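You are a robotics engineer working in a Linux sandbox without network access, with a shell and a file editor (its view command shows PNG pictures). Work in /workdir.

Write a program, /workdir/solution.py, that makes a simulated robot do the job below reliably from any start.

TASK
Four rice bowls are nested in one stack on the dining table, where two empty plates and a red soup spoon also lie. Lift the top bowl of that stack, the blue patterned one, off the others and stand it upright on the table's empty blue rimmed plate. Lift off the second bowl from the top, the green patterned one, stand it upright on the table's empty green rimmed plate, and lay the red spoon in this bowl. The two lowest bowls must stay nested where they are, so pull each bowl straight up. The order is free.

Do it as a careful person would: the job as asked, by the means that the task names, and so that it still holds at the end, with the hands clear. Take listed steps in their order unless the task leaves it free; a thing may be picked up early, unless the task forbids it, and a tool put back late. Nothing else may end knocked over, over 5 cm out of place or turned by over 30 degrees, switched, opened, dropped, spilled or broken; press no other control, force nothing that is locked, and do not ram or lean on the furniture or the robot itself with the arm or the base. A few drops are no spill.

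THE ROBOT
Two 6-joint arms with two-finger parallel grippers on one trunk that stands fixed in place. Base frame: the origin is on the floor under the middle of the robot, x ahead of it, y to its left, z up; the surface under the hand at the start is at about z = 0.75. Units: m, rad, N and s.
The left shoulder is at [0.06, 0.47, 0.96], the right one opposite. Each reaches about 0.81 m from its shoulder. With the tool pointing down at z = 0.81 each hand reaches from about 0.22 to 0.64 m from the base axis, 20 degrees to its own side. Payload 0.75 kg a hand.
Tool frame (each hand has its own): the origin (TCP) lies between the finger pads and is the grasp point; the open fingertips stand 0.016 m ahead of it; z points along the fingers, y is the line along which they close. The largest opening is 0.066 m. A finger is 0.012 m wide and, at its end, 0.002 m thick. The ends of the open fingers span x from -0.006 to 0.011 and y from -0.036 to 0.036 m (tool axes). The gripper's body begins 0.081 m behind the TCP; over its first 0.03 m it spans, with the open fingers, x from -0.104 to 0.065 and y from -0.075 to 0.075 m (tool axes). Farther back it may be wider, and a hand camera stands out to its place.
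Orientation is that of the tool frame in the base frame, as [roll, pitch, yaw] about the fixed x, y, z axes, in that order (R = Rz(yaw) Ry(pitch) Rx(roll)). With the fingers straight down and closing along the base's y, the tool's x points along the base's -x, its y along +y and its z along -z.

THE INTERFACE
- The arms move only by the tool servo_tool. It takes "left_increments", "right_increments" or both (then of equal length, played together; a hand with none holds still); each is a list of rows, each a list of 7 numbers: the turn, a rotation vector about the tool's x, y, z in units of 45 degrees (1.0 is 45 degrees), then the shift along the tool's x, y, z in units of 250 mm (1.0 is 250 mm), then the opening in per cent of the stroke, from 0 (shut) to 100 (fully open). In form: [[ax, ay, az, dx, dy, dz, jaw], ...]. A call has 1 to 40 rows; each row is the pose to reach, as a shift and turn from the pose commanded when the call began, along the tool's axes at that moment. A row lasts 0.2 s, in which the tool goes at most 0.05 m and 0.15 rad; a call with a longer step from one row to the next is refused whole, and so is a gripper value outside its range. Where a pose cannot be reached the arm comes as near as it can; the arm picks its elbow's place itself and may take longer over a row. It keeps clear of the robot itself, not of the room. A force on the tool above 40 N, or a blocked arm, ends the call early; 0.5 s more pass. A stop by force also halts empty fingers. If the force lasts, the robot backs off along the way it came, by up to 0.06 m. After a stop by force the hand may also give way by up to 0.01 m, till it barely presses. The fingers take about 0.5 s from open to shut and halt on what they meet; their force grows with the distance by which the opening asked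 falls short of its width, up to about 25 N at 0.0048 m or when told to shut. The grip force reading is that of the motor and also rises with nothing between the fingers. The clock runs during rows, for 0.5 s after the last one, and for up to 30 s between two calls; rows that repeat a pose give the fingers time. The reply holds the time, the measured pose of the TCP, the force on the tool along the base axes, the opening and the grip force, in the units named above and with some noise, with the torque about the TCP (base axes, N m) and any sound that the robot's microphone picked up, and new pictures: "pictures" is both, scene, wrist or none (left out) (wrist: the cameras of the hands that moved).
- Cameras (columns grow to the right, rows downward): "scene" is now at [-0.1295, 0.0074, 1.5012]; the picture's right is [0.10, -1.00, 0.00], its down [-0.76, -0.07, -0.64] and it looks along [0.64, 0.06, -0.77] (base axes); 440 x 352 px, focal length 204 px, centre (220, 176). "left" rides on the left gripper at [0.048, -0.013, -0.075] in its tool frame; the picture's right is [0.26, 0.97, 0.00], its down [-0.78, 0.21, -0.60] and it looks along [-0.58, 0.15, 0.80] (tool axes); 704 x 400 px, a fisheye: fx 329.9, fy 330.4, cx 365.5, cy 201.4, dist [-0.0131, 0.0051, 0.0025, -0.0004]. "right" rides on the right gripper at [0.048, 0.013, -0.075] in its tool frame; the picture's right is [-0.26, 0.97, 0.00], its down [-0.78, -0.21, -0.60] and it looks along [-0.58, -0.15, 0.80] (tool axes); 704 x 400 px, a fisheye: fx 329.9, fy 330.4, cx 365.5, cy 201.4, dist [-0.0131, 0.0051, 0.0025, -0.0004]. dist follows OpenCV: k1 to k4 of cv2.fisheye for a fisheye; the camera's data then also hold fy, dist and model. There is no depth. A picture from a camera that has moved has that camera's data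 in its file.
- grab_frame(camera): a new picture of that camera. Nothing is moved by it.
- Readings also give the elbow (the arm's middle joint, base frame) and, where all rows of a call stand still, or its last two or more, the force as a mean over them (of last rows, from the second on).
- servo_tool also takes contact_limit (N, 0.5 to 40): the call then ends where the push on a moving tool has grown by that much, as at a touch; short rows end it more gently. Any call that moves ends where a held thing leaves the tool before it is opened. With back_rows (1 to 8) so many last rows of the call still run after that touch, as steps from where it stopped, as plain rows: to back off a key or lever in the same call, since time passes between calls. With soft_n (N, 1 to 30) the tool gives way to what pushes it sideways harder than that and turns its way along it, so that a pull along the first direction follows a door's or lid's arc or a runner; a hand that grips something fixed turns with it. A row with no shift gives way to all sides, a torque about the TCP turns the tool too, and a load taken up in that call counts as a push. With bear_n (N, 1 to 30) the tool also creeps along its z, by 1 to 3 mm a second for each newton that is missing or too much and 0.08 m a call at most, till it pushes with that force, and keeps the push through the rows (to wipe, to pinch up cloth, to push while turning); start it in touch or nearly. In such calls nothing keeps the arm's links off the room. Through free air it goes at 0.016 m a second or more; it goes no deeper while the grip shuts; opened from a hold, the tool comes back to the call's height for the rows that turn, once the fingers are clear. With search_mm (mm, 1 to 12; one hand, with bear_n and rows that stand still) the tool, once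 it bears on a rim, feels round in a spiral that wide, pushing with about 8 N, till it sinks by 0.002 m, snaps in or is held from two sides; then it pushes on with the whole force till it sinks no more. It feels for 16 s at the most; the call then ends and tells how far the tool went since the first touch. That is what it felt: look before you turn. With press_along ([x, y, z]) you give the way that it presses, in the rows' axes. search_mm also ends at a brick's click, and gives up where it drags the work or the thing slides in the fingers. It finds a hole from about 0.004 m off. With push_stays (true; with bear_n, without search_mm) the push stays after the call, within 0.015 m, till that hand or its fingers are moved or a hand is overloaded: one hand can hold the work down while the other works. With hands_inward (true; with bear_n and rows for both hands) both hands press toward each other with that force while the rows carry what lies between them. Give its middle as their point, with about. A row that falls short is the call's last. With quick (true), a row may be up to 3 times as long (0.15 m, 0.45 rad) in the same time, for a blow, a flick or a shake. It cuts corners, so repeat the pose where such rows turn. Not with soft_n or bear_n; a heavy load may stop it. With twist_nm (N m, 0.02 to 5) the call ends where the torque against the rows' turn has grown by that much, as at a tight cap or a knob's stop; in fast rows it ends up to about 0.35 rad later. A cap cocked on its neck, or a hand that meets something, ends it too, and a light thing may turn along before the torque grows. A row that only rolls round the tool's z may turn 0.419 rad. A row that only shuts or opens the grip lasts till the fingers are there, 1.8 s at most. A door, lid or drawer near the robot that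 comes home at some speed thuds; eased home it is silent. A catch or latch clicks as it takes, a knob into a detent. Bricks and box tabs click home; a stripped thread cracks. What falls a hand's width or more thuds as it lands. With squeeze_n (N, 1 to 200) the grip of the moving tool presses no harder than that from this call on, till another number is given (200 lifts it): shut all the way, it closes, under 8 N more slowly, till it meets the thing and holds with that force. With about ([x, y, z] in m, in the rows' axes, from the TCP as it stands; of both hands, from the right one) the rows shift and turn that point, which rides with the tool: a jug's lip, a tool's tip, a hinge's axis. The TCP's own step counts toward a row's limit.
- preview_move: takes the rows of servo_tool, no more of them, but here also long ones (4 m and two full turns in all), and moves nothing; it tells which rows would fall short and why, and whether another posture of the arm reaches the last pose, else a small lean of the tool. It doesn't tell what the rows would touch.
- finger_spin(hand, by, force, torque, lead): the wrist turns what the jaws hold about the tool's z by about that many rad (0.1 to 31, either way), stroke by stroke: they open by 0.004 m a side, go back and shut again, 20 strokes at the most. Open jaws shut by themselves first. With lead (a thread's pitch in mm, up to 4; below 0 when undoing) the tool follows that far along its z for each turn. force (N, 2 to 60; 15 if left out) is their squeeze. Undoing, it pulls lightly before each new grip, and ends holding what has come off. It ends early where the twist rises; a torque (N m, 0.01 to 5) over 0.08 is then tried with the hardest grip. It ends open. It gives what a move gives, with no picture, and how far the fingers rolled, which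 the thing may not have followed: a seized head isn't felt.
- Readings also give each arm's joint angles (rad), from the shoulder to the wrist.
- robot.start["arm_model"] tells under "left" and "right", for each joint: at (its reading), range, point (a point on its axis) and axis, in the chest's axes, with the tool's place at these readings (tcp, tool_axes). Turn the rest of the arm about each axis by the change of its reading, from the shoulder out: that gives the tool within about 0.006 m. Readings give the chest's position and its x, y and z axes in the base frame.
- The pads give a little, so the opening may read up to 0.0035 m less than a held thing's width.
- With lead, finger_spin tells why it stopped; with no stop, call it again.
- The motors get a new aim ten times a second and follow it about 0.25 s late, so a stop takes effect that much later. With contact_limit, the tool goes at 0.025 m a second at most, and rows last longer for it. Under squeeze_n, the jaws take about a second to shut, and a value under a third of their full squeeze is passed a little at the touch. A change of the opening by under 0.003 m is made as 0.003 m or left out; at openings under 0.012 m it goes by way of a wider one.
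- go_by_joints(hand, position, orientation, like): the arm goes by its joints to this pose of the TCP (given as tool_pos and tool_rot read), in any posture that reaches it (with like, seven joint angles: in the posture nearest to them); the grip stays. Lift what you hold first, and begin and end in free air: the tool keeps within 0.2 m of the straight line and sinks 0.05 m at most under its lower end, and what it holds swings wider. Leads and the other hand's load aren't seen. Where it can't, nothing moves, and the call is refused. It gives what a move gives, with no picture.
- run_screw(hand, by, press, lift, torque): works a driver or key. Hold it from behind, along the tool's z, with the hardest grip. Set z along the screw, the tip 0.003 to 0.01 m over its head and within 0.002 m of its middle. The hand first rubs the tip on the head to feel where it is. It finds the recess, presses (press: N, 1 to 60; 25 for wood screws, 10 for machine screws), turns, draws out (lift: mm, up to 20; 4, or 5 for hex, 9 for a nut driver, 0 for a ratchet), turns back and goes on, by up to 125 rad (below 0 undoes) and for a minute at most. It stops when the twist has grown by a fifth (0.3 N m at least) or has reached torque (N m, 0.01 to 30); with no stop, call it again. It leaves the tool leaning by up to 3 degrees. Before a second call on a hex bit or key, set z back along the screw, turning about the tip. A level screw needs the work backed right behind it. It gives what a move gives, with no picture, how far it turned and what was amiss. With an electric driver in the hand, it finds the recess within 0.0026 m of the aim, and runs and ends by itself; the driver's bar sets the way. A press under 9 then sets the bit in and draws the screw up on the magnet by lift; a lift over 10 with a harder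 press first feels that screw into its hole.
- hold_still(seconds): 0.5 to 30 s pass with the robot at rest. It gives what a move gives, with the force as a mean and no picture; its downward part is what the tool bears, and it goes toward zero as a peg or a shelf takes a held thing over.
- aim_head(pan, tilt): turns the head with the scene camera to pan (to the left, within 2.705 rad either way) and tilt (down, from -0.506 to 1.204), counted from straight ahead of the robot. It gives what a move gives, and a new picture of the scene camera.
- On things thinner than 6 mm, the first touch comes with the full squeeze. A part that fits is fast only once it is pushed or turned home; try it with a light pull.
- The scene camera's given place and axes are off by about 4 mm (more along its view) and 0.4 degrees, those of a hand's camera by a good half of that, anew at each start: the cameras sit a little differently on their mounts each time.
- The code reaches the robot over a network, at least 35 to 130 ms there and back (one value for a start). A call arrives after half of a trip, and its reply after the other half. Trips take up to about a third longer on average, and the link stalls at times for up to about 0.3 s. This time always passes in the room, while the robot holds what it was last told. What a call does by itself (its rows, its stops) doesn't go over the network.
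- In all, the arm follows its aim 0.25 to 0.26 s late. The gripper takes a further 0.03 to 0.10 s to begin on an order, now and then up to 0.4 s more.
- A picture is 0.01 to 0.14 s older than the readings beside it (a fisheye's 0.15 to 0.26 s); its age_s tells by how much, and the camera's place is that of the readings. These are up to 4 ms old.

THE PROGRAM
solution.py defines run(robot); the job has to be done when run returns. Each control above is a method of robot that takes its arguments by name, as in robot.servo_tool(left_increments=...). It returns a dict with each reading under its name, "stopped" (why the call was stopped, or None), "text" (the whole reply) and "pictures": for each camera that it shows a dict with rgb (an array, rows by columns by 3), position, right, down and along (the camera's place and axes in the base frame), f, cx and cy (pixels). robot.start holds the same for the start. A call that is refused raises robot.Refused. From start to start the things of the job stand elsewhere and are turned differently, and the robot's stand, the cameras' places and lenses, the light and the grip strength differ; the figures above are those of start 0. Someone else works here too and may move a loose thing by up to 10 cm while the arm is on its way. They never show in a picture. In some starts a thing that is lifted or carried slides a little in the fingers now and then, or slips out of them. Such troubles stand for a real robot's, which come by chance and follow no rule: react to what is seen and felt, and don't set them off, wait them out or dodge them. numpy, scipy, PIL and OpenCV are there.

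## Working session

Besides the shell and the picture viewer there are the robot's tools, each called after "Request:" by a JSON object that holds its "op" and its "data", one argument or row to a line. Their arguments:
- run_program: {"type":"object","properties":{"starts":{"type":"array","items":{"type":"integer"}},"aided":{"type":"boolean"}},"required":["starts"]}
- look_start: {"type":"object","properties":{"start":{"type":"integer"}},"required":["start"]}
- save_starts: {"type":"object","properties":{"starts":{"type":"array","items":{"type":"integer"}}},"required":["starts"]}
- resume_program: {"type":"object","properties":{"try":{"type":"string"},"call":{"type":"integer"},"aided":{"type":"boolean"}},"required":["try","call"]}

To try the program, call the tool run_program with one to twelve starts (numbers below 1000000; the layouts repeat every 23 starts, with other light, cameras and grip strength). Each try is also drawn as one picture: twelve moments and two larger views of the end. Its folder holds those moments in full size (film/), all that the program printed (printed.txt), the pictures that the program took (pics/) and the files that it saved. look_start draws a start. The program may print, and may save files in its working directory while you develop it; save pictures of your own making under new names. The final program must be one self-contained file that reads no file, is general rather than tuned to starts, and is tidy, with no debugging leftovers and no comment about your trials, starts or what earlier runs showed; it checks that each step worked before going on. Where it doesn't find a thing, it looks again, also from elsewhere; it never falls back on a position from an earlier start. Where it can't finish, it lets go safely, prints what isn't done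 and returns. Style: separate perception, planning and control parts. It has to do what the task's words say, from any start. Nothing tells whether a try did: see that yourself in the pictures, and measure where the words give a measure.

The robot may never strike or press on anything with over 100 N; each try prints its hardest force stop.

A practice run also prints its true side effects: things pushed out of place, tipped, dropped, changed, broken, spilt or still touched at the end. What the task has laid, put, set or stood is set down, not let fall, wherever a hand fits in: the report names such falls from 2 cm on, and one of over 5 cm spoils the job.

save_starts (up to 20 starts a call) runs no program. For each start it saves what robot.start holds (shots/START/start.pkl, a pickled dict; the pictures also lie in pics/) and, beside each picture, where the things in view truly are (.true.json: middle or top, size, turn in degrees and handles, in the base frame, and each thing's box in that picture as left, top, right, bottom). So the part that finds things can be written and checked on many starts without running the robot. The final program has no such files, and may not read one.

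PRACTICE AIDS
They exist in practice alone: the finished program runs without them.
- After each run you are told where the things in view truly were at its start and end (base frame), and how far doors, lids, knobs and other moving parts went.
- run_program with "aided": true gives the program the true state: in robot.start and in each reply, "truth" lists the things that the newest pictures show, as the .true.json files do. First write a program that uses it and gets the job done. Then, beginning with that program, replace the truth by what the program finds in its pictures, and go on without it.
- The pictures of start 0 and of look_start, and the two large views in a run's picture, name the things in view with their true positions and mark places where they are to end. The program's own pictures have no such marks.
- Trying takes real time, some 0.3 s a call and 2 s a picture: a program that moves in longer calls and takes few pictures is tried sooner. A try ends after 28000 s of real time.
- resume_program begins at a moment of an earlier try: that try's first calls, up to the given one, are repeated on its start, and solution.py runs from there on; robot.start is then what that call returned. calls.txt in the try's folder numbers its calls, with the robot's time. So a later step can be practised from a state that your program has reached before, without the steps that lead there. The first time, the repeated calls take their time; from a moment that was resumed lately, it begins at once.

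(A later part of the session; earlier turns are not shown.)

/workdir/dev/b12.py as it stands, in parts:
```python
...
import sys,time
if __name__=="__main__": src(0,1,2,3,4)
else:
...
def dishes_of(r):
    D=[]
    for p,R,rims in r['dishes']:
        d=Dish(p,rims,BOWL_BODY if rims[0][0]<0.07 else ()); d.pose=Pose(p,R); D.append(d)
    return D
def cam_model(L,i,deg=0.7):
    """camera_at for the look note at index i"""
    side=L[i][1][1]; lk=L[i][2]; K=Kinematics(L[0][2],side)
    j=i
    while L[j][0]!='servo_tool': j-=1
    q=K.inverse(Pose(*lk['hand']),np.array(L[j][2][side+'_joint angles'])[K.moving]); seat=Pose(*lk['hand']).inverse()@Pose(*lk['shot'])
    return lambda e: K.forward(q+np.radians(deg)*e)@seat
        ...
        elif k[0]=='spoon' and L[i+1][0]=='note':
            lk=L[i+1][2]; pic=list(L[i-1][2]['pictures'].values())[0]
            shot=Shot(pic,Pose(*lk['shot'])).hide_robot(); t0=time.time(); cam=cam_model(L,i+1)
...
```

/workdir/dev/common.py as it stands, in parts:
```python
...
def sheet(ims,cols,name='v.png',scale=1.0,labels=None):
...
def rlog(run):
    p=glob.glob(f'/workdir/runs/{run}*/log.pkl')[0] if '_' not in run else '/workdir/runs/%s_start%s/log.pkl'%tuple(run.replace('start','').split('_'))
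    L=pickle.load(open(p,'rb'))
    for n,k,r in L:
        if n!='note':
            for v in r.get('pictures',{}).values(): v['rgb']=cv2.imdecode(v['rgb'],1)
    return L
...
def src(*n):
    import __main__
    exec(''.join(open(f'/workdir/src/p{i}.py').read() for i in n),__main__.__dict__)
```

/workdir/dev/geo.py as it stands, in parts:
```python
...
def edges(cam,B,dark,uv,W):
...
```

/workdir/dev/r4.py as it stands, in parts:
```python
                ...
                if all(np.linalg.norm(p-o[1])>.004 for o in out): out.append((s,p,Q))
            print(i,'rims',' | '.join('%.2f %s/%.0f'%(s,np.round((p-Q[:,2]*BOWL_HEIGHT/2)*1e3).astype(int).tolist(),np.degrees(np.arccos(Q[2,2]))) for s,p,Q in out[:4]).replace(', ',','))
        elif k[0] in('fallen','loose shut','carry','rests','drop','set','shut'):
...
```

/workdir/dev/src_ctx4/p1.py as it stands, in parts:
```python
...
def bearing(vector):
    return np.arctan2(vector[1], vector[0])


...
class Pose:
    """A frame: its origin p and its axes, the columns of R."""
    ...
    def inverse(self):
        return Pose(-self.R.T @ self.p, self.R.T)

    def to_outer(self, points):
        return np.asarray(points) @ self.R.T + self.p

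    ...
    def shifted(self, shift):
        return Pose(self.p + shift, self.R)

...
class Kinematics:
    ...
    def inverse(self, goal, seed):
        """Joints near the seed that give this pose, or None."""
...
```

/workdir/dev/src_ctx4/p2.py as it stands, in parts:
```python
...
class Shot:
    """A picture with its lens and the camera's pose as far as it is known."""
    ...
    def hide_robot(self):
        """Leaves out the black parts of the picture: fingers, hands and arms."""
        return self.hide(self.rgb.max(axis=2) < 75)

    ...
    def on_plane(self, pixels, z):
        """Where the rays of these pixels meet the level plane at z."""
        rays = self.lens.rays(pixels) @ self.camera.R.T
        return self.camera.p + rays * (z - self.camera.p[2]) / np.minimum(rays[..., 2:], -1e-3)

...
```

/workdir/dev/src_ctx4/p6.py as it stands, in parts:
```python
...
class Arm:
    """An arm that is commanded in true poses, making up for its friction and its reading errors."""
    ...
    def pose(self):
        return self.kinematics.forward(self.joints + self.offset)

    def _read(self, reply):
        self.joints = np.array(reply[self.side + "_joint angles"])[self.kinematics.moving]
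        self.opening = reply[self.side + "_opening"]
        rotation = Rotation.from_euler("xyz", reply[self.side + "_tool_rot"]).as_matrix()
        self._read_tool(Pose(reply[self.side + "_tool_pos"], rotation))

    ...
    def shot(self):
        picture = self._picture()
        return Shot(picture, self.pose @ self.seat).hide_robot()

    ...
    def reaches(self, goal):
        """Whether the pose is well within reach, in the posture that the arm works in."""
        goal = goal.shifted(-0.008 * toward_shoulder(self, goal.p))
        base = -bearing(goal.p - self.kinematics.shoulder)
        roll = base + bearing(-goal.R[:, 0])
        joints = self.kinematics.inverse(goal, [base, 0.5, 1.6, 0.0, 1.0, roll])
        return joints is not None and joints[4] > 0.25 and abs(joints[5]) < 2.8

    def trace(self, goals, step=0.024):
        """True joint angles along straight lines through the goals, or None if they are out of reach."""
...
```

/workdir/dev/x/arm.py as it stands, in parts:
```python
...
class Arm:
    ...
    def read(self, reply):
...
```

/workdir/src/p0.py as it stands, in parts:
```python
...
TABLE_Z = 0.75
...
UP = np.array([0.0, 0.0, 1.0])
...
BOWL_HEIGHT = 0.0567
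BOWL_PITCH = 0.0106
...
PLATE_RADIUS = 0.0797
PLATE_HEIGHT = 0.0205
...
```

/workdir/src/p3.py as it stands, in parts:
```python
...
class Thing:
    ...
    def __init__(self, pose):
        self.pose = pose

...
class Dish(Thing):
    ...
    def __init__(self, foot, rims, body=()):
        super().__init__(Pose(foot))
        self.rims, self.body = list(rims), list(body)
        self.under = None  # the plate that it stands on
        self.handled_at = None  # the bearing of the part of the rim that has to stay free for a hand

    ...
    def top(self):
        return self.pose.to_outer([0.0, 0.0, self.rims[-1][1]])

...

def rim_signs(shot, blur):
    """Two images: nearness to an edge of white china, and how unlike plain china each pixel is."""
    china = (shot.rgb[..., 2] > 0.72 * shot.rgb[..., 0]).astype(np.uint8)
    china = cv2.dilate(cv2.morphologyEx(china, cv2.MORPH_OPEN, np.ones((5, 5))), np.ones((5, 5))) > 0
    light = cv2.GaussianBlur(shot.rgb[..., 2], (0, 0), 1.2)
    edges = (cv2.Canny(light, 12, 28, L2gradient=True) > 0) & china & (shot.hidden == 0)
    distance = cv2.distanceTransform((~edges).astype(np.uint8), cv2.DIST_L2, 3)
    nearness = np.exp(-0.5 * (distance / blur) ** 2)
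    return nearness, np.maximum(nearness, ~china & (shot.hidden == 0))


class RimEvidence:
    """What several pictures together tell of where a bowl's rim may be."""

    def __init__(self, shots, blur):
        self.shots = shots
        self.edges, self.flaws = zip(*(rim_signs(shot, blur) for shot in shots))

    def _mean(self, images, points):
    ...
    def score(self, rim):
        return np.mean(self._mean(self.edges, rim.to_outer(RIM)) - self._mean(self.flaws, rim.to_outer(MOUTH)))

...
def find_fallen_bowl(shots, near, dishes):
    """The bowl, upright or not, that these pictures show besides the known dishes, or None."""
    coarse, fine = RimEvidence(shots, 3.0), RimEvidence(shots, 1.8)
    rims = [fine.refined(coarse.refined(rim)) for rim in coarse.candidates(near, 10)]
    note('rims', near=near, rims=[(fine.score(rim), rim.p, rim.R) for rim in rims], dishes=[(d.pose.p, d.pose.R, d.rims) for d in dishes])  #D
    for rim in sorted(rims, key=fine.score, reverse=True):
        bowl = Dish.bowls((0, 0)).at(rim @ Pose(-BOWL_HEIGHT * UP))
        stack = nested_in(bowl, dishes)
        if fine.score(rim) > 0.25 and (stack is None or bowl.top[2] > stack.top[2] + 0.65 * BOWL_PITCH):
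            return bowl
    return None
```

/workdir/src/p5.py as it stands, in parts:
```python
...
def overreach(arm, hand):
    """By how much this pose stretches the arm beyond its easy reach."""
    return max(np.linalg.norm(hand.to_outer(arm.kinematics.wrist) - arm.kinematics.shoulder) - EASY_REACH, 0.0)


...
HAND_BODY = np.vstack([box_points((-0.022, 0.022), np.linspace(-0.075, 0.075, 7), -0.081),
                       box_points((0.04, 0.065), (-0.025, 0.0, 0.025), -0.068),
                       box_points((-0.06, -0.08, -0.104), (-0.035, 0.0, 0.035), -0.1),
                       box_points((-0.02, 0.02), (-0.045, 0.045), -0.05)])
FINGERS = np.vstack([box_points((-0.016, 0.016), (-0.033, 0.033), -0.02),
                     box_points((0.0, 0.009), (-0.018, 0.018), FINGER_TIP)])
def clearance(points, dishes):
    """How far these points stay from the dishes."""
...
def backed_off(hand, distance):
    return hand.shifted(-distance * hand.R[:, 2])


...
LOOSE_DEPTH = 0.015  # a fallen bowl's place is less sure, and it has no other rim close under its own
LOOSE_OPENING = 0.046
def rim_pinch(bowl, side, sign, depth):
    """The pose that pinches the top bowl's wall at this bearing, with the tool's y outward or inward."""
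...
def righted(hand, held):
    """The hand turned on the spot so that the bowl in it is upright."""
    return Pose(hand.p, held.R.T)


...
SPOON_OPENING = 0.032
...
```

Request:
{"op": "run_program", "data": {
  "starts": [23,24,26,29],
  "aided": true
}}

```text
start 23: the program ran to its end; ended at 250 s after 153 calls; force stops 0; side effects: plate c was pushed out of place; picture: runs/029_start23/film.png
truly, at the start (base frame, m): blue flower rice bowl middle [0.42, 0.01, 0.81], turned 90.0 degrees; blue rimmed side plate middle [0.415, -0.155, 0.761], turned 90.0 degrees; green flower rice bowl middle [0.42, 0.01, 0.789], turned 90.0 degrees; green rimmed side plate middle [0.415, 0.18, 0.761], turned 90.0 degrees; melamine soup spoon middle [0.571, 0.139, 0.763], turned -90.0 degrees; red blessing rice bowl middle [0.42, 0.01, 0.8], turned 90.0 degrees; brown blessing rice bowl middle [0.42, 0.01, 0.779], turned 90.0 degrees; china soup spoon middle [0.428, -0.26, 0.763], turned -180.0 degrees; gas can lock lever middle [0.607, -0.082, 0.803], slid to 0.0 (shut 0.0, open 0.025); red lacquer chopstick middle [0.47, 0.296, 0.753], turned -180.0 degrees; red lacquer chopstick middle [0.47, 0.31, 0.753], turned -180.0 degrees; cassette stove knob middle [0.609, -0.14, 0.79], turned to 0.0 degrees (shut 0.0, open 160.0)
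truly, at the end (base frame, m): blue flower rice bowl middle [0.387, 0.233, 0.784], turned -142.0 degrees; blue rimmed side plate middle [0.415, -0.155, 0.761], turned 90.0 degrees; green flower rice bowl middle [0.418, 0.009, 0.789], turned 89.0 degrees; green rimmed side plate middle [0.405, 0.247, 0.761], turned 107.0 degrees; melamine soup spoon middle [0.571, 0.139, 0.763], turned -90.0 degrees; red blessing rice bowl middle [0.418, 0.009, 0.8], turned 89.0 degrees; brown blessing rice bowl middle [0.418, 0.009, 0.779], turned 89.0 degrees; china soup spoon middle [0.428, -0.26, 0.763], turned -180.0 degrees; red lacquer chopstick middle [0.466, 0.306, 0.753], turned 178.0 degrees; red lacquer chopstick middle [0.47, 0.313, 0.753], turned 178.0 degrees; bamboo chopstick middle [0.47, -0.49, 0.753], turned -180.0 degrees; bamboo chopstick middle [0.47, -0.504, 0.753], turned -180.0 degrees; china soup spoon middle [0.428, 0.54, 0.763], turned -180.0 degrees; green sauce dish middle [0.55, -0.29, 0.76], turned 90.0 degrees; brown sauce dish middle [0.55, 0.51, 0.76], turned 90.0 degrees
truly, parts that move: gas can lock lever slides from 0 (shut) to 25 (open) mm: 0 at the start, 0 to 0 on the way, 0 at the end; cassette stove knob turns from 0 (shut) to 160 (open) degrees: 0 at the start, 0 to 0 on the way, 0 at the end
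A bowl slipped from the fingers; it is looked for and taken again.
A bowl slipped from the fingers; it is looked for and taken again.
Stopped: the bowl does not get over its place.
Not done: the blue bowl upright on the blue rimmed plate.
Not done: the green bowl upright on the green rimmed plate.
Not done: the red spoon in the green bowl.

start 24: the program ran to its end; ended at 196 s after 103 calls; force stops 0; side effects: guest bowl blue tipped; picture: runs/029_start24/film.png
truly, at the start (base frame, m): blue flower rice bowl middle [0.47, 0.06, 0.81], turned 89.0 degrees; blue rimmed side plate middle [0.465, -0.105, 0.761], turned 90.0 degrees; green flower rice bowl middle [0.47, 0.06, 0.789], turned 90.0 degrees; green rimmed side plate middle [0.441, 0.248, 0.761], turned 89.0 degrees; melamine soup spoon middle [0.594, 0.074, 0.763], turned 174.0 degrees; red blessing rice bowl middle [0.47, 0.06, 0.8], turned 90.0 degrees; brown blessing rice bowl middle [0.47, 0.06, 0.779], turned 90.0 degrees; red lacquer chopstick middle [0.52, 0.346, 0.753], turned -180.0 degrees; china soup spoon middle [0.478, -0.21, 0.763], turned -180.0 degrees; red lacquer chopstick middle [0.52, 0.36, 0.753], turned -180.0 degrees
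truly, at the end (base frame, m): blue flower rice bowl middle [0.463, 0.044, 0.832], turned 100.0 degrees; blue rimmed side plate middle [0.465, -0.105, 0.761], turned 90.0 degrees; green flower rice bowl middle [0.469, 0.058, 0.789], turned 90.0 degrees; green rimmed side plate middle [0.441, 0.248, 0.761], turned 89.0 degrees; red blessing rice bowl middle [0.469, 0.058, 0.8], turned 90.0 degrees; brown blessing rice bowl middle [0.469, 0.058, 0.779], turned 90.0 degrees; red lacquer chopstick middle [0.52, 0.36, 0.753], turned -180.0 degrees; red lacquer chopstick middle [0.52, 0.346, 0.753], turned -180.0 degrees; bamboo chopstick middle [0.52, -0.44, 0.753], turned -180.0 degrees; bamboo chopstick middle [0.52, -0.454, 0.753], turned -180.0 degrees; china soup spoon middle [0.478, -0.21, 0.763], turned -180.0 degrees; china soup spoon middle [0.478, 0.59, 0.763], turned -180.0 degrees; green sauce dish middle [0.6, -0.24, 0.76], turned 90.0 degrees
truly, parts that move: gas can lock lever slides from 0 (shut) to 25 (open) mm: 0 at the start, 0 to 0 on the way, 0 at the end; cassette stove knob turns from 0 (shut) to 160 (open) degrees: 0 at the start, 0 to 0 on the way, 0 at the end
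A bowl slipped from the fingers; it is looked for and taken again.
Stopped: the bowl that slipped is not found or not got hold of.
Not done: the blue bowl upright on the blue rimmed plate.
Not done: the green bowl upright on the green rimmed plate.
Not done: the red spoon in the green bowl.

start 26: the program ran to its end; ended at 281 s after 171 calls; force stops 0; side effects: none; picture: runs/029_start26/film.png
truly, at the start (base frame, m): blue flower rice bowl middle [0.37, 0.01, 0.81], turned 90.0 degrees; blue rimmed side plate middle [0.365, -0.155, 0.761], turned 90.0 degrees; green flower rice bowl middle [0.37, 0.01, 0.789], turned 90.0 degrees; green rimmed side plate middle [0.355, 0.196, 0.761], turned 87.0 degrees; melamine soup spoon middle [0.511, 0.11, 0.763], turned 106.0 degrees; red blessing rice bowl middle [0.37, 0.01, 0.8], turned 90.0 degrees; brown blessing rice bowl middle [0.37, 0.01, 0.779], turned 90.0 degrees; gas can lock lever middle [0.557, -0.082, 0.803], slid to 0.0 (shut 0.0, open 0.025); china soup spoon middle [0.378, -0.26, 0.763], turned -180.0 degrees; cassette stove knob middle [0.559, -0.14, 0.79], turned to 0.0 degrees (shut 0.0, open 160.0); red lacquer chopstick middle [0.42, 0.296, 0.753], turned -180.0 degrees; red lacquer chopstick middle [0.42, 0.31, 0.753], turned -180.0 degrees; green sauce dish middle [0.5, -0.29, 0.76], turned 90.0 degrees; stove gas cartridge middle [0.705, -0.142, 0.855], turned -90.0 degrees; clay hot pot middle [0.7, 0.02, 0.89], turned 180.0 degrees; cassette stove middle [0.7, -0.02, 0.802], turned -90.0 degrees
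truly, at the end (base frame, m): blue flower rice bowl middle [0.314, 0.212, 0.79], turned 3.0 degrees; blue rimmed side plate middle [0.366, -0.155, 0.761], turned 91.0 degrees; green flower rice bowl middle [0.369, 0.01, 0.789], turned 89.0 degrees; green rimmed side plate middle [0.353, 0.197, 0.761], turned 87.0 degrees; melamine soup spoon middle [0.511, 0.11, 0.763], turned 106.0 degrees; red blessing rice bowl middle [0.369, 0.01, 0.8], turned 89.0 degrees; brown blessing rice bowl middle [0.369, 0.01, 0.779], turned 89.0 degrees; red lacquer chopstick middle [0.42, 0.31, 0.753], turned -180.0 degrees; red lacquer chopstick middle [0.42, 0.296, 0.753], turned -180.0 degrees; china soup spoon middle [0.378, -0.26, 0.763], turned -180.0 degrees; bamboo chopstick middle [0.42, -0.49, 0.753], turned -180.0 degrees; bamboo chopstick middle [0.42, -0.504, 0.753], turned -180.0 degrees; china soup spoon middle [0.378, 0.54, 0.763], turned -180.0 degrees; green sauce dish middle [0.5, -0.29, 0.76], turned 90.0 degrees; brown sauce dish middle [0.5, 0.51, 0.76], turned 90.0 degrees; soy sauce cap middle [0.65, -0.52, 0.905], turned 110.0 degrees
truly, parts that move: gas can lock lever slides from 0 (shut) to 25 (open) mm: 0 at the start, 0 to 0 on the way, 0 at the end; cassette stove knob turns from 0 (shut) to 160 (open) degrees: 0 at the start, 0 to 0 on the way, 0 at the end
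A bowl slipped from the fingers; it is looked for and taken again.
A bowl slipped from the fingers; it is looked for and taken again.
Stopped: the bowl does not get over its place.
Not done: the blue bowl upright on the blue rimmed plate.
Not done: the green bowl upright on the green rimmed plate.
Not done: the red spoon in the green bowl.

start 29: the program ran to its end; ended at 189 s after 103 calls; force stops 0; side effects: none; picture: runs/029_start29/film.png
truly, at the start (base frame, m): blue flower rice bowl middle [0.42, 0.06, 0.81], turned 90.0 degrees; blue rimmed side plate middle [0.415, -0.105, 0.761], turned 90.0 degrees; green flower rice bowl middle [0.42, 0.06, 0.789], turned 90.0 degrees; green rimmed side plate middle [0.415, 0.23, 0.761], turned 90.0 degrees; melamine soup spoon middle [0.553, 0.217, 0.763], turned 126.0 degrees; red blessing rice bowl middle [0.42, 0.06, 0.8], turned 90.0 degrees; brown blessing rice bowl middle [0.42, 0.06, 0.779], turned 90.0 degrees; china soup spoon middle [0.428, -0.21, 0.763], turned -180.0 degrees; gas can lock lever middle [0.607, -0.032, 0.803], slid to 0.0 (shut 0.0, open 0.025); cassette stove knob middle [0.609, -0.09, 0.79], turned to 0.0 degrees (shut 0.0, open 160.0); red lacquer chopstick middle [0.47, 0.346, 0.753], turned -180.0 degrees; red lacquer chopstick middle [0.47, 0.36, 0.753], turned -180.0 degrees; green sauce dish middle [0.55, -0.24, 0.76], turned 90.0 degrees; clay hot pot middle [0.75, 0.07, 0.89], turned -180.0 degrees; stove gas cartridge middle [0.755, -0.092, 0.855], turned -90.0 degrees
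truly, at the end (base frame, m): blue flower rice bowl middle [0.42, 0.052, 0.82], turned 90.0 degrees; blue rimmed side plate middle [0.415, -0.105, 0.761], turned 90.0 degrees; green flower rice bowl middle [0.42, 0.06, 0.789], turned 90.0 degrees; green rimmed side plate middle [0.415, 0.23, 0.761], turned 90.0 degrees; melamine soup spoon middle [0.553, 0.217, 0.763], turned 126.0 degrees; red blessing rice bowl middle [0.42, 0.06, 0.8], turned 90.0 degrees; brown blessing rice bowl middle [0.42, 0.06, 0.779], turned 90.0 degrees; red lacquer chopstick middle [0.47, 0.36, 0.753], turned -180.0 degrees; red lacquer chopstick middle [0.47, 0.346, 0.753], turned -180.0 degrees; bamboo chopstick middle [0.47, -0.44, 0.753], turned -180.0 degrees; bamboo chopstick middle [0.47, -0.454, 0.753], turned -180.0 degrees; china soup spoon middle [0.428, -0.21, 0.763], turned -180.0 degrees; green sauce dish middle [0.55, -0.24, 0.76], turned 90.0 degrees; china soup spoon middle [0.428, 0.59, 0.763], turned -180.0 degrees; brown sauce dish middle [0.55, 0.56, 0.76], turned 90.0 degrees; soy sauce cap middle [0.7, -0.47, 0.905], turned 110.0 degrees
truly, parts that move: gas can lock lever slides from 0 (shut) to 25 (open) mm: 0 at the start, 0 to 0 on the way, 0 at the end; cassette stove knob turns from 0 (shut) to 160 (open) degrees: 0 at the start, 0 to 0 on the way, 0 at the end
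A bowl slipped from the fingers; it is looked for and taken again.
Stopped: the bowl that slipped is not found or not got hold of.
Not done: the blue bowl upright on the blue rimmed plate.
Not done: the green bowl upright on the green rimmed plate.
Not done: the red spoon in the green bowl.
```

```bash
cd /workdir/dev && export OMP_NUM_THREADS=1 && python3 r4.py 029_{23,24,26,29} | cut -c1-200
```

```text
== 029_23
33 drop at [418.5 -84.2 844. ] off 96 ## blu [415,-91,868]/2 bro [419,9,779]/0 gre [419,9,789]/0 red [419,9,800]/0
54 rims 0.62 [420,10,801]/1 | 0.57 [422,8,796]/8 | 0.53 [396,-173,784]/1 | 0.30 [400,-145,796]/42
55 fallen p [ 396.2 -172.   812.5] tilt 1 nested False ## blu [397,-172,784]/0
66 loose shut err [-0.1  4.1 -0.4] opening 2.9 ## blu [397,-170,784]/1
69 carry yaw 0 ## blu [397,-174,810]/2
75 set err [1.8 0.7 3.1] ## blu [417,-156,784]/0
84 rests sup (83, 83) err [ 2.3 -0.9 41.7] ## 
101 shut err [-1.1  1.1 -1.2] opening 3.4 ## blu [422,-160,784]/0
103 carry yaw 0 ## blu [422,-164,800]/4
109 set err [-2.5  3.   3.2] ## blu [422,7,811]/2 bro [420,8,779]/2 gre [420,7,790]/2 red [421,7,800]/2
118 rests sup (121, 121) err [0. 0. 0.] ## blu [419,8,810]/0 bro [419,8,779]/0 gre [419,8,789]/0 red [419,8,800]/0
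137 shut err [-0.2  1.2 -0.9] opening 2.9 ## blu [417,10,811]/2 bro [418,9,779]/2 gre [418,9,790]/2 red [417,9,800]/2
140 drop at [416.7 101.8 839.1] off 91 ## blu [414,103,865]/3 bro [418,9,779]/0 gre [418,9,789]/0 red [418,9,800]/0
161 rims 0.60 [418,12,798]/4 | 0.36 [417,165,766]/40 | 0.32 [404,168,781]/53 | 0.29 [401,205,786]/47
162 fallen p [421.8 147.1 787.4] tilt 40 nested False ## blu [402,201,792]/50
174 loose shut err [-2.1  1.5  0.4] opening 2.7 ## blu [398,234,804]/11
177 carry yaw 0 ## blu [403,212,809]/37
186 carry yaw 0 ## blu [397,261,933]/37
195 carry yaw 0 ## blu [393,273,933]/37
204 carry yaw 0 ## blu [396,286,929]/37
213 carry yaw 0 ## blu [392,296,938]/37
== 029_24
33 drop at [466.4  23.5 841.2] off 35 ## blu [465,20,868]/3 bro [469,58,779]/0 gre [469,58,789]/0 red [469,58,800]/0
54 rims 0.37 [462,45,832]/49 | 0.35 [454,-91,783]/55 | 0.30 [441,-98,792]/66 | 0.29 [476,-107,768]/26
55 fallen p [469.8  65.1 851. ] tilt 49 nested False ## blu [463,44,832]/49
74 rims 0.41 [463,43,831]/49 | 0.34 [452,-91,785]/52 | 0.29 [442,-99,794]/66 | 0.28 [474,-108,771]/28
75 fallen p [469.8  63.7 849.4] tilt 49 nested False ## 
94 rims 0.47 [454,-93,768]/30 | 0.40 [454,-97,774]/49 | 0.39 [447,-99,771]/26 | 0.24 [464,45,831]/49
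95 fallen p [450.5 -79.7 793.1] tilt 30 nested False ## 
106 loose shut err [-0.2 -1.5  1.5] opening 0.0 ## 
133 rims 0.37 [483,-110,759]/27 | 0.32 [456,-91,780]/43 | 0.19 [464,42,830]/47 | 0.19 [450,-114,766]/44
134 fallen p [ 494.8 -115.2  784.1] tilt 27 nested False ## 
145 loose shut err [-0.4  2.2  3.9] opening 0.0 ## 
== 029_26
33 drop at [366.6 -90.7 842.7] off 99 ## blu [363,-93,870]/1 bro [369,8,779]/0 gre [369,8,789]/0 red [369,8,800]/0
54 rims 0.67 [370,6,801]/3 | 0.61 [348,-150,784]/2 | 0.33 [357,-142,777]/34 | 0.14 [368,1,853]/69
55 fallen p [ 349.2 -150.1  812.4] tilt 2 nested False ## blu [349,-148,784]/0 red [369,8,800]/1
66 loose shut err [ 0.3 -1.   4.1] opening 5.4 ## blu [344,-154,786]/5
88 rims 0.68 [370,7,801]/0 | 0.61 [348,-159,784]/1 | 0.30 [353,-147,794]/59 | 0.26 [351,-149,784]/39
89 fallen p [ 348.5 -158.8  812.5] tilt 1 nested False ## blu [348,-156,784]/0
100 loose shut err [0.1 3.8 0.7] opening 2.7 ## blu [348,-155,784]/1
103 carry yaw 0 ## blu [346,-161,811]/2
109 set err [1.  1.6 1.9] ## blu [366,-157,784]/0
118 rests sup (80, 80) err [ 0.4 -1.9 41.7] ## blu [366,-158,784]/0
135 shut err [-0.1  0.  -1.1] opening 2.9 ## blu [365,-160,784]/1
137 carry yaw 0 ## blu [366,-160,802]/2
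143 set err [0.2 2.7 3.9] ## blu [369,7,811]/0
152 rests sup (142, 144) err [0. 0. 0.] ## blu [369,8,810]/1 red [369,8,800]/0
171 shut err [-0.7 -0.5 -0.4] opening 2.9 ## blu [368,10,811]/2 bro [369,9,779]/2 gre [369,9,790]/2 red [369,10,800]/2
174 drop at [363.5  98.2 842.2] off 90 ## blu [361,103,869]/3 bro [369,10,779]/0 gre [368,10,789]/0 red [368,10,800]/0
195 rims 0.67 [369,11,801]/1 | 0.52 [319,212,790]/22 | 0.37 [357,182,765]/29 | 0.29 [346,181,783]/42
196 fallen p [329.2 208.4 816.7] tilt 22 nested False ## blu [320,213,790]/19 gre [369,10,789]/0 red [369,10,800]/0
207 loose shut err [ 0.2 -0.1  0.7] opening 3.0 ## blu [315,209,790]/19
210 carry yaw 0 ## blu [326,205,836]/6
218 carry yaw 0 ## blu [344,193,952]/6
226 carry yaw 0 ## blu [353,192,957]/6
234 carry yaw 0 ## blu [349,194,947]/6
242 carry yaw 0 ## blu [352,190,955]/6
== 029_29
33 drop at [418.   27.2 843.1] off 34 ## blu [418,22,869]/3 bro [420,60,779]/0 gre [420,60,789]/0 red [420,60,800]/0
54 rims 0.63 [420,53,819]/17 | 0.40 [406,-90,780]/47 | 0.36 [426,-99,755]/17 | 0.28 [426,-113,767]/30
55 fallen p [419.5  60.7 846.3] tilt 17 nested False ## blu [420,52,820]/17
74 rims 0.60 [420,53,819]/19 | 0.42 [406,-90,780]/48 | 0.28 [425,-110,766]/27 | 0.23 [449,79,784]/47
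75 fallen p [420.   62.7 845.5] tilt 19 nested False ## 
94 rims 0.48 [403,-94,771]/35 | 0.45 [422,55,817]/18 | 0.40 [397,-97,775]/28 | 0.22 [442,69,794]/66
95 fallen p [393.9 -80.5 794.4] tilt 35 nested False ## 
106 loose shut err [ 0.4 -0.2  2. ] opening 0.0 ## 
133 rims 0.36 [430,-113,756]/23 | 0.33 [418,54,819]/16 | 0.31 [409,-91,772]/41 | 0.19 [405,-97,777]/23
134 fallen p [ 439.4 -117.8  781.9] tilt 23 nested False ## 
145 loose shut err [-0.3  1.9  3.1] opening 0.0 ## 
```

```bash
cd /workdir/dev && export OMP_NUM_THREADS=1 && cat > r6.py <<'EOF'
from common import *
import sys,time
src(0,1,2,3,4,5,6)
from b12 import dishes_of
NOTE=[]
def note(*a,**k): NOTE.append((a,k))
def surveys(run):
    L=rlog(run); S=[]; T={}; prev={}
    for i,(n,k,r) in enumerate(L):
        if n!='note':
            for t in r.get('truth') or []:
                if 'rice' in t['name']: T[t['name'][:3]]=t
        elif k[0]=='survey': S.append((i,Shot(list(L[i-1][2]['pictures'].values())[0],Pose(*r['shot'])).hide_robot()))
        elif k[0] in('loose shut','shut','drop'): S=[]
        elif k[0]=='rims':
            yield i,L,[s for _,s in S],r['near'],dishes_of(r),dict(T); S=[]
def arm_at(L,i,side):
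    class Rb: start=L[0][2]
    arm=Arm(Rb,side); j=i
    while L[j][0]!='servo_tool': j-=1
    arm._read(L[j][2]); arm.aim=arm.joints; return arm
if __name__=='__main__':
  for run in sys.argv[1:]:
    for i,L,S,near,D,T in surveys(run):
        t0=time.time(); b=find_fallen_bowl(S,near,D); R=sorted(NOTE[-1][1]['rims'],key=lambda e:-e[0]); out=[]
        for s,p,Q in R:
            if all(np.linalg.norm(p-o[1])>.004 for o in out): out.append((s,p,Q))
        if b is None: res='NONE'
        else:
            mid=b.pose.to_outer([0,0,BOWL_HEIGHT/2]); k=min(T,key=lambda k:np.linalg.norm(mid-T[k]['centre']))
            res='%s err %s tilt %.0f/%s'%(k,np.round((mid-T[k]['centre'])*1e3).astype(int).tolist(),np.degrees(b.tilt),T[k].get('tilt'))
        print(run,i,len(S),res,'::',' | '.join('%.2f %s/%.0f'%(s,np.round((p-Q[:,2]*BOWL_HEIGHT/2)*1e3).astype(int).tolist(),np.degrees(np.arccos(Q[2,2]))) for s,p,Q in out[:4]).replace(', ',','))
EOF
cat > r7.py <<'EOF'
from r6 import *
import r6; r6.__dict__.update({k:v for k,v in globals().items() if not k.startswith('__')})
ims=[]
for run,idx in (('029_23',161),('029_24',54)):
    for i,L,S,near,D,T in surveys(run):
        if i==idx:
            for s in S:
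                e,f=rim_signs(s,1.0); im=s.rgb.copy(); im[f>.99]=im[f>.99]*0.6; im[e>.9]=(255,0,255); ims.append(im[:320,100:630])
L=rlog('029_26'); ims+= [list(L[j][2]['pictures'].values())[0]['rgb'][:320,100:630] for j in range(210,218) if L[j][0]=='grab_frame'][:2]
sheet(ims,4,scale=0.85)
for j in range(210,218):
    if L[j][0]=='note' and L[j][1][0]=='look': print(L[j][2]['sup'])
EOF
python3 r7.py
```

```text
[(0, 0), (0, 0), (5, 5)]
[(0, 0), (0, 0), (34, 55)]
```

View /workdir/dev/v.png

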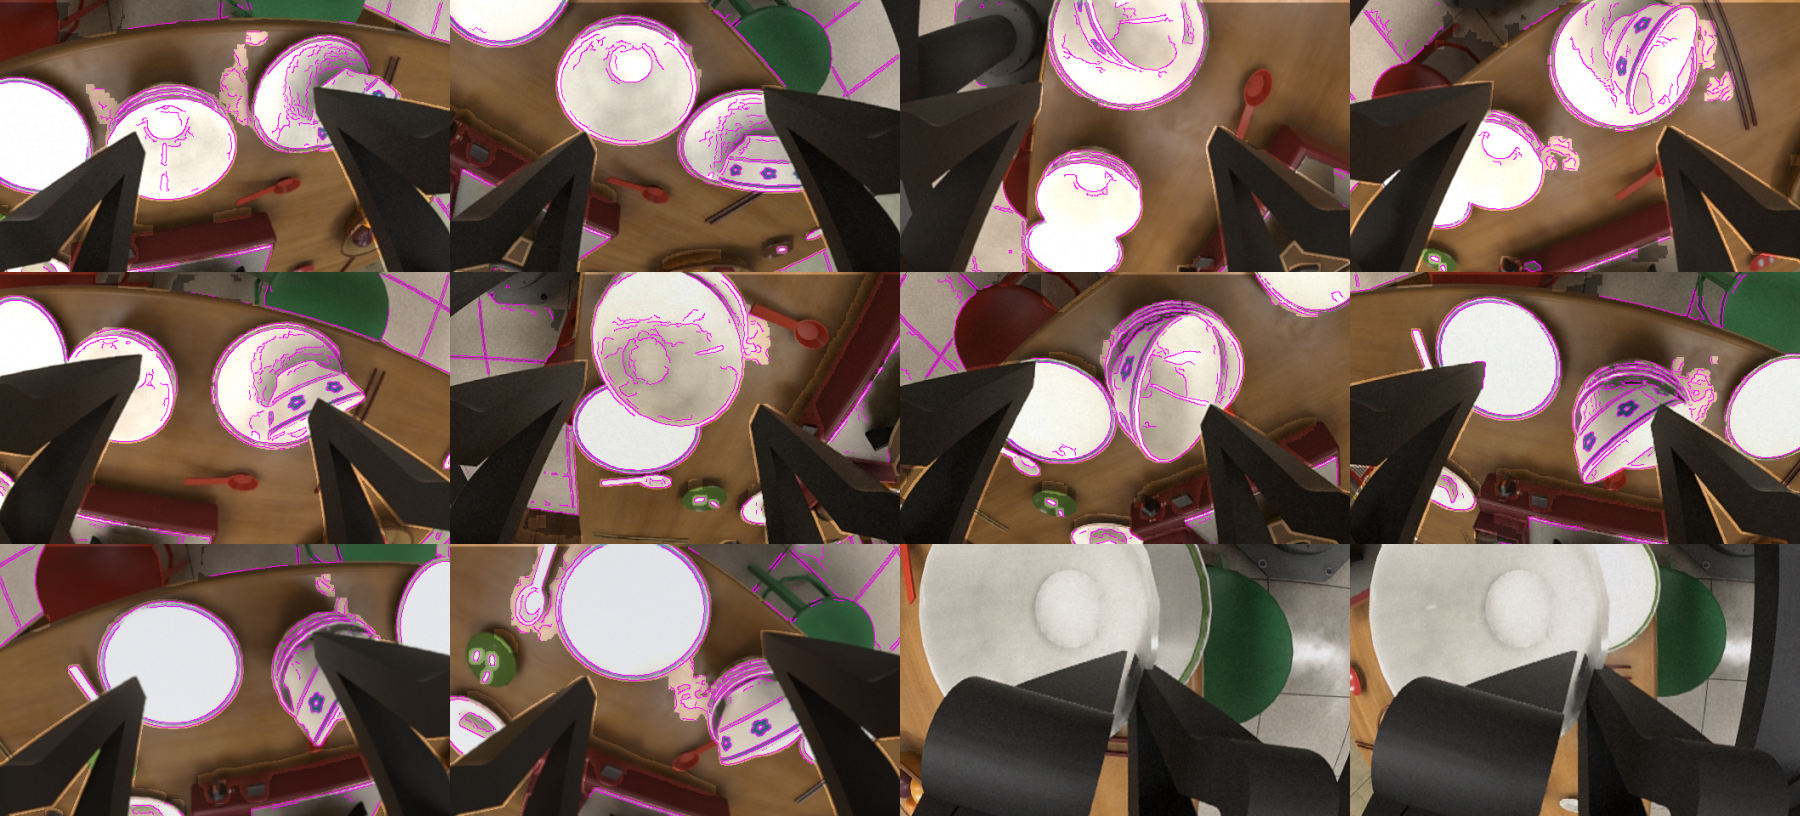

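```bash
cd /workdir && export OMP_NUM_THREADS=1 && python3 - <<'EOF'
def sub(path, old, new):
    s=open(path).read(); assert s.count(old)==1,(path,old,s.count(old)); open(path,'w').write(s.replace(old,new))
sub('src/p3.py','''def rim_signs(shot, blur):
    """Two images: nearness to an edge of white china, and how unlike plain china each pixel is."""
''','''def rim_signs(shot, plates, blur):
    """Two images: nearness to an edge of china, the plates' aside, and how unlike plain china a pixel is."""
''')
sub('src/p3.py','''    distance = cv2.distanceTransform((~edges)''','''    rows, columns = np.nonzero(edges)
    points = shot.on_plane(np.column_stack([columns, rows]), TABLE_Z + PLATE_HEIGHT)
    for plate in plates:
        band = np.abs(np.linalg.norm(points - plate.top, axis=1) - PLATE_RADIUS + 0.003) < 0.007
        edges[rows[band], columns[band]] = False
    distance = cv2.distanceTransform((~edges)''')
sub('src/p3.py','''    def __init__(self, shots, blur):
        self.shots = shots
        self.edges, self.flaws = zip(*(rim_signs(shot, blur) for shot in shots))
''','''    def __init__(self, shots, plates, blur):
        self.shots = shots
        self.edges, self.flaws = zip(*(rim_signs(shot, plates, blur) for shot in shots))
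''')
sub('src/p3.py','''    coarse, fine = RimEvidence(shots, 3.0), RimEvidence(shots, 1.8)
''','''    plates = [dish for dish in dishes if not dish.body]
    coarse, fine = RimEvidence(shots, plates, 3.0), RimEvidence(shots, plates, 1.8)
''')
sub('src/p3.py','''        if fine.score(rim) > 0.25 and (stack is None or bowl.top[2] > stack.top[2] + 0.65 * BOWL_PITCH):
''','''        lowest = TABLE_Z + BOWL_HEIGHT - 0.006 if stack is None else stack.top[2] + 0.65 * BOWL_PITCH
        if fine.score(rim) > 0.25 and bowl.top[2] > lowest:
''')
EOF
cd dev; python3 r6.py 028_{23,24,25,27,28,31} 029_{23,24,26,29} | cut -c1-190
cat > r8.py <<'EOF'
from r6 import *
import r6; r6.__dict__.update({k:v for k,v in globals().items() if not k.startswith('__')})
np.set_printoptions(precision=2)
for run,idx,side in (('029_24',54,'right'),('029_29',54,'right')):
    for i,L,S,near,D,T in surveys(run):
        if i!=idx: continue
        b=find_fallen_bowl(S,near,D); arm=arm_at(L,i,side); print(run,'high',np.degrees(bearing(-b.pose.R[:,2])))
        points = np.vstack([HAND_BODY, FINGERS * [1.0, LOOSE_OPENING / SPOON_OPENING, 1.0]])
        for sd in range(17,32,2):
            for sign in (-1,1):
                hand=rim_pinch(b,sd*np.pi/16,sign,LOOSE_DEPTH); way=[backed_off(hand, 0.08), hand, righted(hand.shifted(0.03 * UP), hand.inverse() @ b.pose)]
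                if sign==-1: print(sd*11.25-360,sign,'clear %.0f'%(1e3*clearance(hand.to_outer(points),D)),[arm.reaches(w) for w in way],arm.trace(way) is not None,['%.0f'%(1e3*overreach(arm,w)) for w in way])
EOF
python3 r8.py
```

```text
028_23 54 5 blu err [1, 1, 1] tilt 1/0 :: 0.57 [420,10,811]/1 | 0.16 [420,10,851]/66 | 0.11 [396,-137,783]/16 | 0.10 [401,-131,782]/9
028_24 69 5 blu err [-2, 3, 2] tilt 3/1 :: 0.50 [467,61,812]/3 | 0.23 [461,61,828]/23 | 0.10 [305,69,803]/50 | 0.10 [450,-77,799]/72
028_25 55 5 blu err [0, 7, 2] tilt 1/0 :: 0.64 [432,-132,786]/1 | 0.60 [418,13,801]/0 | 0.20 [408,-107,814]/55 | 0.19 [411,-111,803]/71
028_27 54 5 blu err [-1, 5, -1] tilt 2/0 :: 0.50 [417,12,798]/5 | 0.47 [442,-121,783]/2 | 0.21 [453,-124,778]/21 | 0.18 [445,-117,779]/39
028_28 70 5 blu err [-2, 5, 2] tilt 17/17 :: 0.62 [418,10,798]/6 | 0.52 [399,-118,791]/17 | 0.19 [425,7,791]/86 | 0.14 [393,-123,793]/64
028_31 102 5 red err [-6, -6, 0] tilt 31/33 :: 0.63 [435,-150,783]/3 | 0.45 [353,-52,802]/31 | 0.21 [426,-169,781]/40 | 0.20 [428,-139,787]/47
028_31 136 5 red err [-8, -7, -2] tilt 32/34 :: 0.65 [435,-150,783]/2 | 0.46 [352,-56,800]/32 | 0.24 [432,-172,778]/41 | 0.19 [354,-58,801]/59
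028_31 172 5 red err [-8, -8, 0] tilt 35/32 :: 0.61 [433,-150,786]/0 | 0.53 [351,-63,803]/35 | 0.24 [429,-148,782]/40 | 0.22 [369,-65,796]/68
029_23 54 5 blu err [0, -1, 0] tilt 1/0 :: 0.55 [423,8,796]/9 | 0.47 [397,-173,784]/1 | 0.21 [426,11,828]/66 | 0.16 [410,-154,787]/49
029_23 161 5 blu err [-1, 4, -3] tilt 49/50 :: 0.57 [419,12,796]/6 | 0.28 [401,205,789]/49 | 0.14 [365,8,836]/67 | 0.14 [383,209,782]/36
029_24 54 5 blu err [-1, 1, 0] tilt 49/49 :: 0.37 [462,45,832]/49 | 0.27 [463,42,822]/47 | 0.23 [453,45,793]/31 | 0.11 [449,-78,798]/73
029_24 74 5 blu err [0, 0, -1] tilt 49/49 :: 0.41 [463,44,831]/49 | 0.23 [452,36,787]/37 | 0.23 [469,40,797]/31 | 0.19 [480,51,804]/61
029_24 94 5 NONE :: 0.22 [463,47,828]/48 | 0.19 [472,43,797]/28 | 0.19 [501,57,788]/50 | 0.16 [471,36,815]/66
029_24 133 6 NONE :: 0.18 [464,42,830]/47 | 0.16 [459,25,830]/67 | 0.11 [445,19,802]/64 | 0.11 [654,48,836]/48
029_26 54 5 blu err [-1, -1, 0] tilt 3/0 :: 0.63 [370,5,800]/4 | 0.49 [348,-149,784]/3 | 0.25 [378,5,828]/70 | 0.22 [371,5,841]/67
029_26 88 5 blu err [0, -3, 0] tilt 1/0 :: 0.63 [370,7,801]/0 | 0.50 [348,-159,784]/1 | 0.25 [371,5,839]/69 | 0.08 [263,61,806]/65
029_26 195 5 blu err [0, -1, 0] tilt 22/19 :: 0.67 [369,11,801]/1 | 0.49 [320,212,790]/22 | 0.15 [307,201,801]/56 | 0.14 [239,258,779]/45
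029_29 54 5 blu err [0, 1, -1] tilt 19/17 :: 0.58 [420,53,819]/19 | 0.22 [424,59,808]/66 | 0.21 [448,80,786]/48 | 0.15 [275,46,786]/67
029_29 74 5 blu err [0, 1, -1] tilt 19/17 :: 0.59 [420,53,819]/19 | 0.23 [449,79,784]/47 | 0.22 [422,57,810]/71 | 0.21 [397,72,784]/34
029_29 94 5 blu err [2, 3, -3] tilt 18/17 :: 0.44 [422,55,817]/18 | 0.19 [449,73,784]/45 | 0.19 [397,75,783]/35 | 0.18 [404,78,785]/32
029_29 133 6 blu err [-2, 2, -1] tilt 16/17 :: 0.30 [418,54,819]/16 | 0.14 [445,38,800]/47 | 0.13 [423,87,784]/22 | 0.13 [397,91,808]/67
029_24 high -112.07888310060243
-168.75 -1 clear 22 [False, False, False] False ['264', '210', '66']
-146.25 -1 clear 29 [False, False, False] False ['248', '195', '49']
-123.75 -1 clear 34 [False, False, False] False ['244', '192', '46']
-101.25 -1 clear 36 [False, False, False] False ['254', '201', '58']
-78.75 -1 clear 34 [False, False, False] False ['276', '220', '82']
-56.25 -1 clear 29 [False, False, False] False ['305', '246', '114']
-33.75 -1 clear 22 [False, False, False] False ['337', '274', '148']
-11.25 -1 clear 15 [False, False, False] False ['366', '301', '179']
029_29 high -84.54245527557144
-168.75 -1 clear 9 [False, False, np.True_] False ['97', '74', '25']
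-146.25 -1 clear 12 [False, False, np.True_] False ['67', '49', '0']
-123.75 -1 clear 15 [False, np.True_, np.True_] False ['56', '39', '0']
-101.25 -1 clear 18 [False, False, np.True_] False ['66', '48', '3']
-78.75 -1 clear 19 [False, False, np.True_] False ['95', '73', '30']
-56.25 -1 clear 18 [False, False, False] False ['137', '109', '68']
-33.75 -1 clear 16 [False, False, False] False ['183', '149', '109']
-11.25 -1 clear 13 [False, False, False] False ['227', '187', '147']
```

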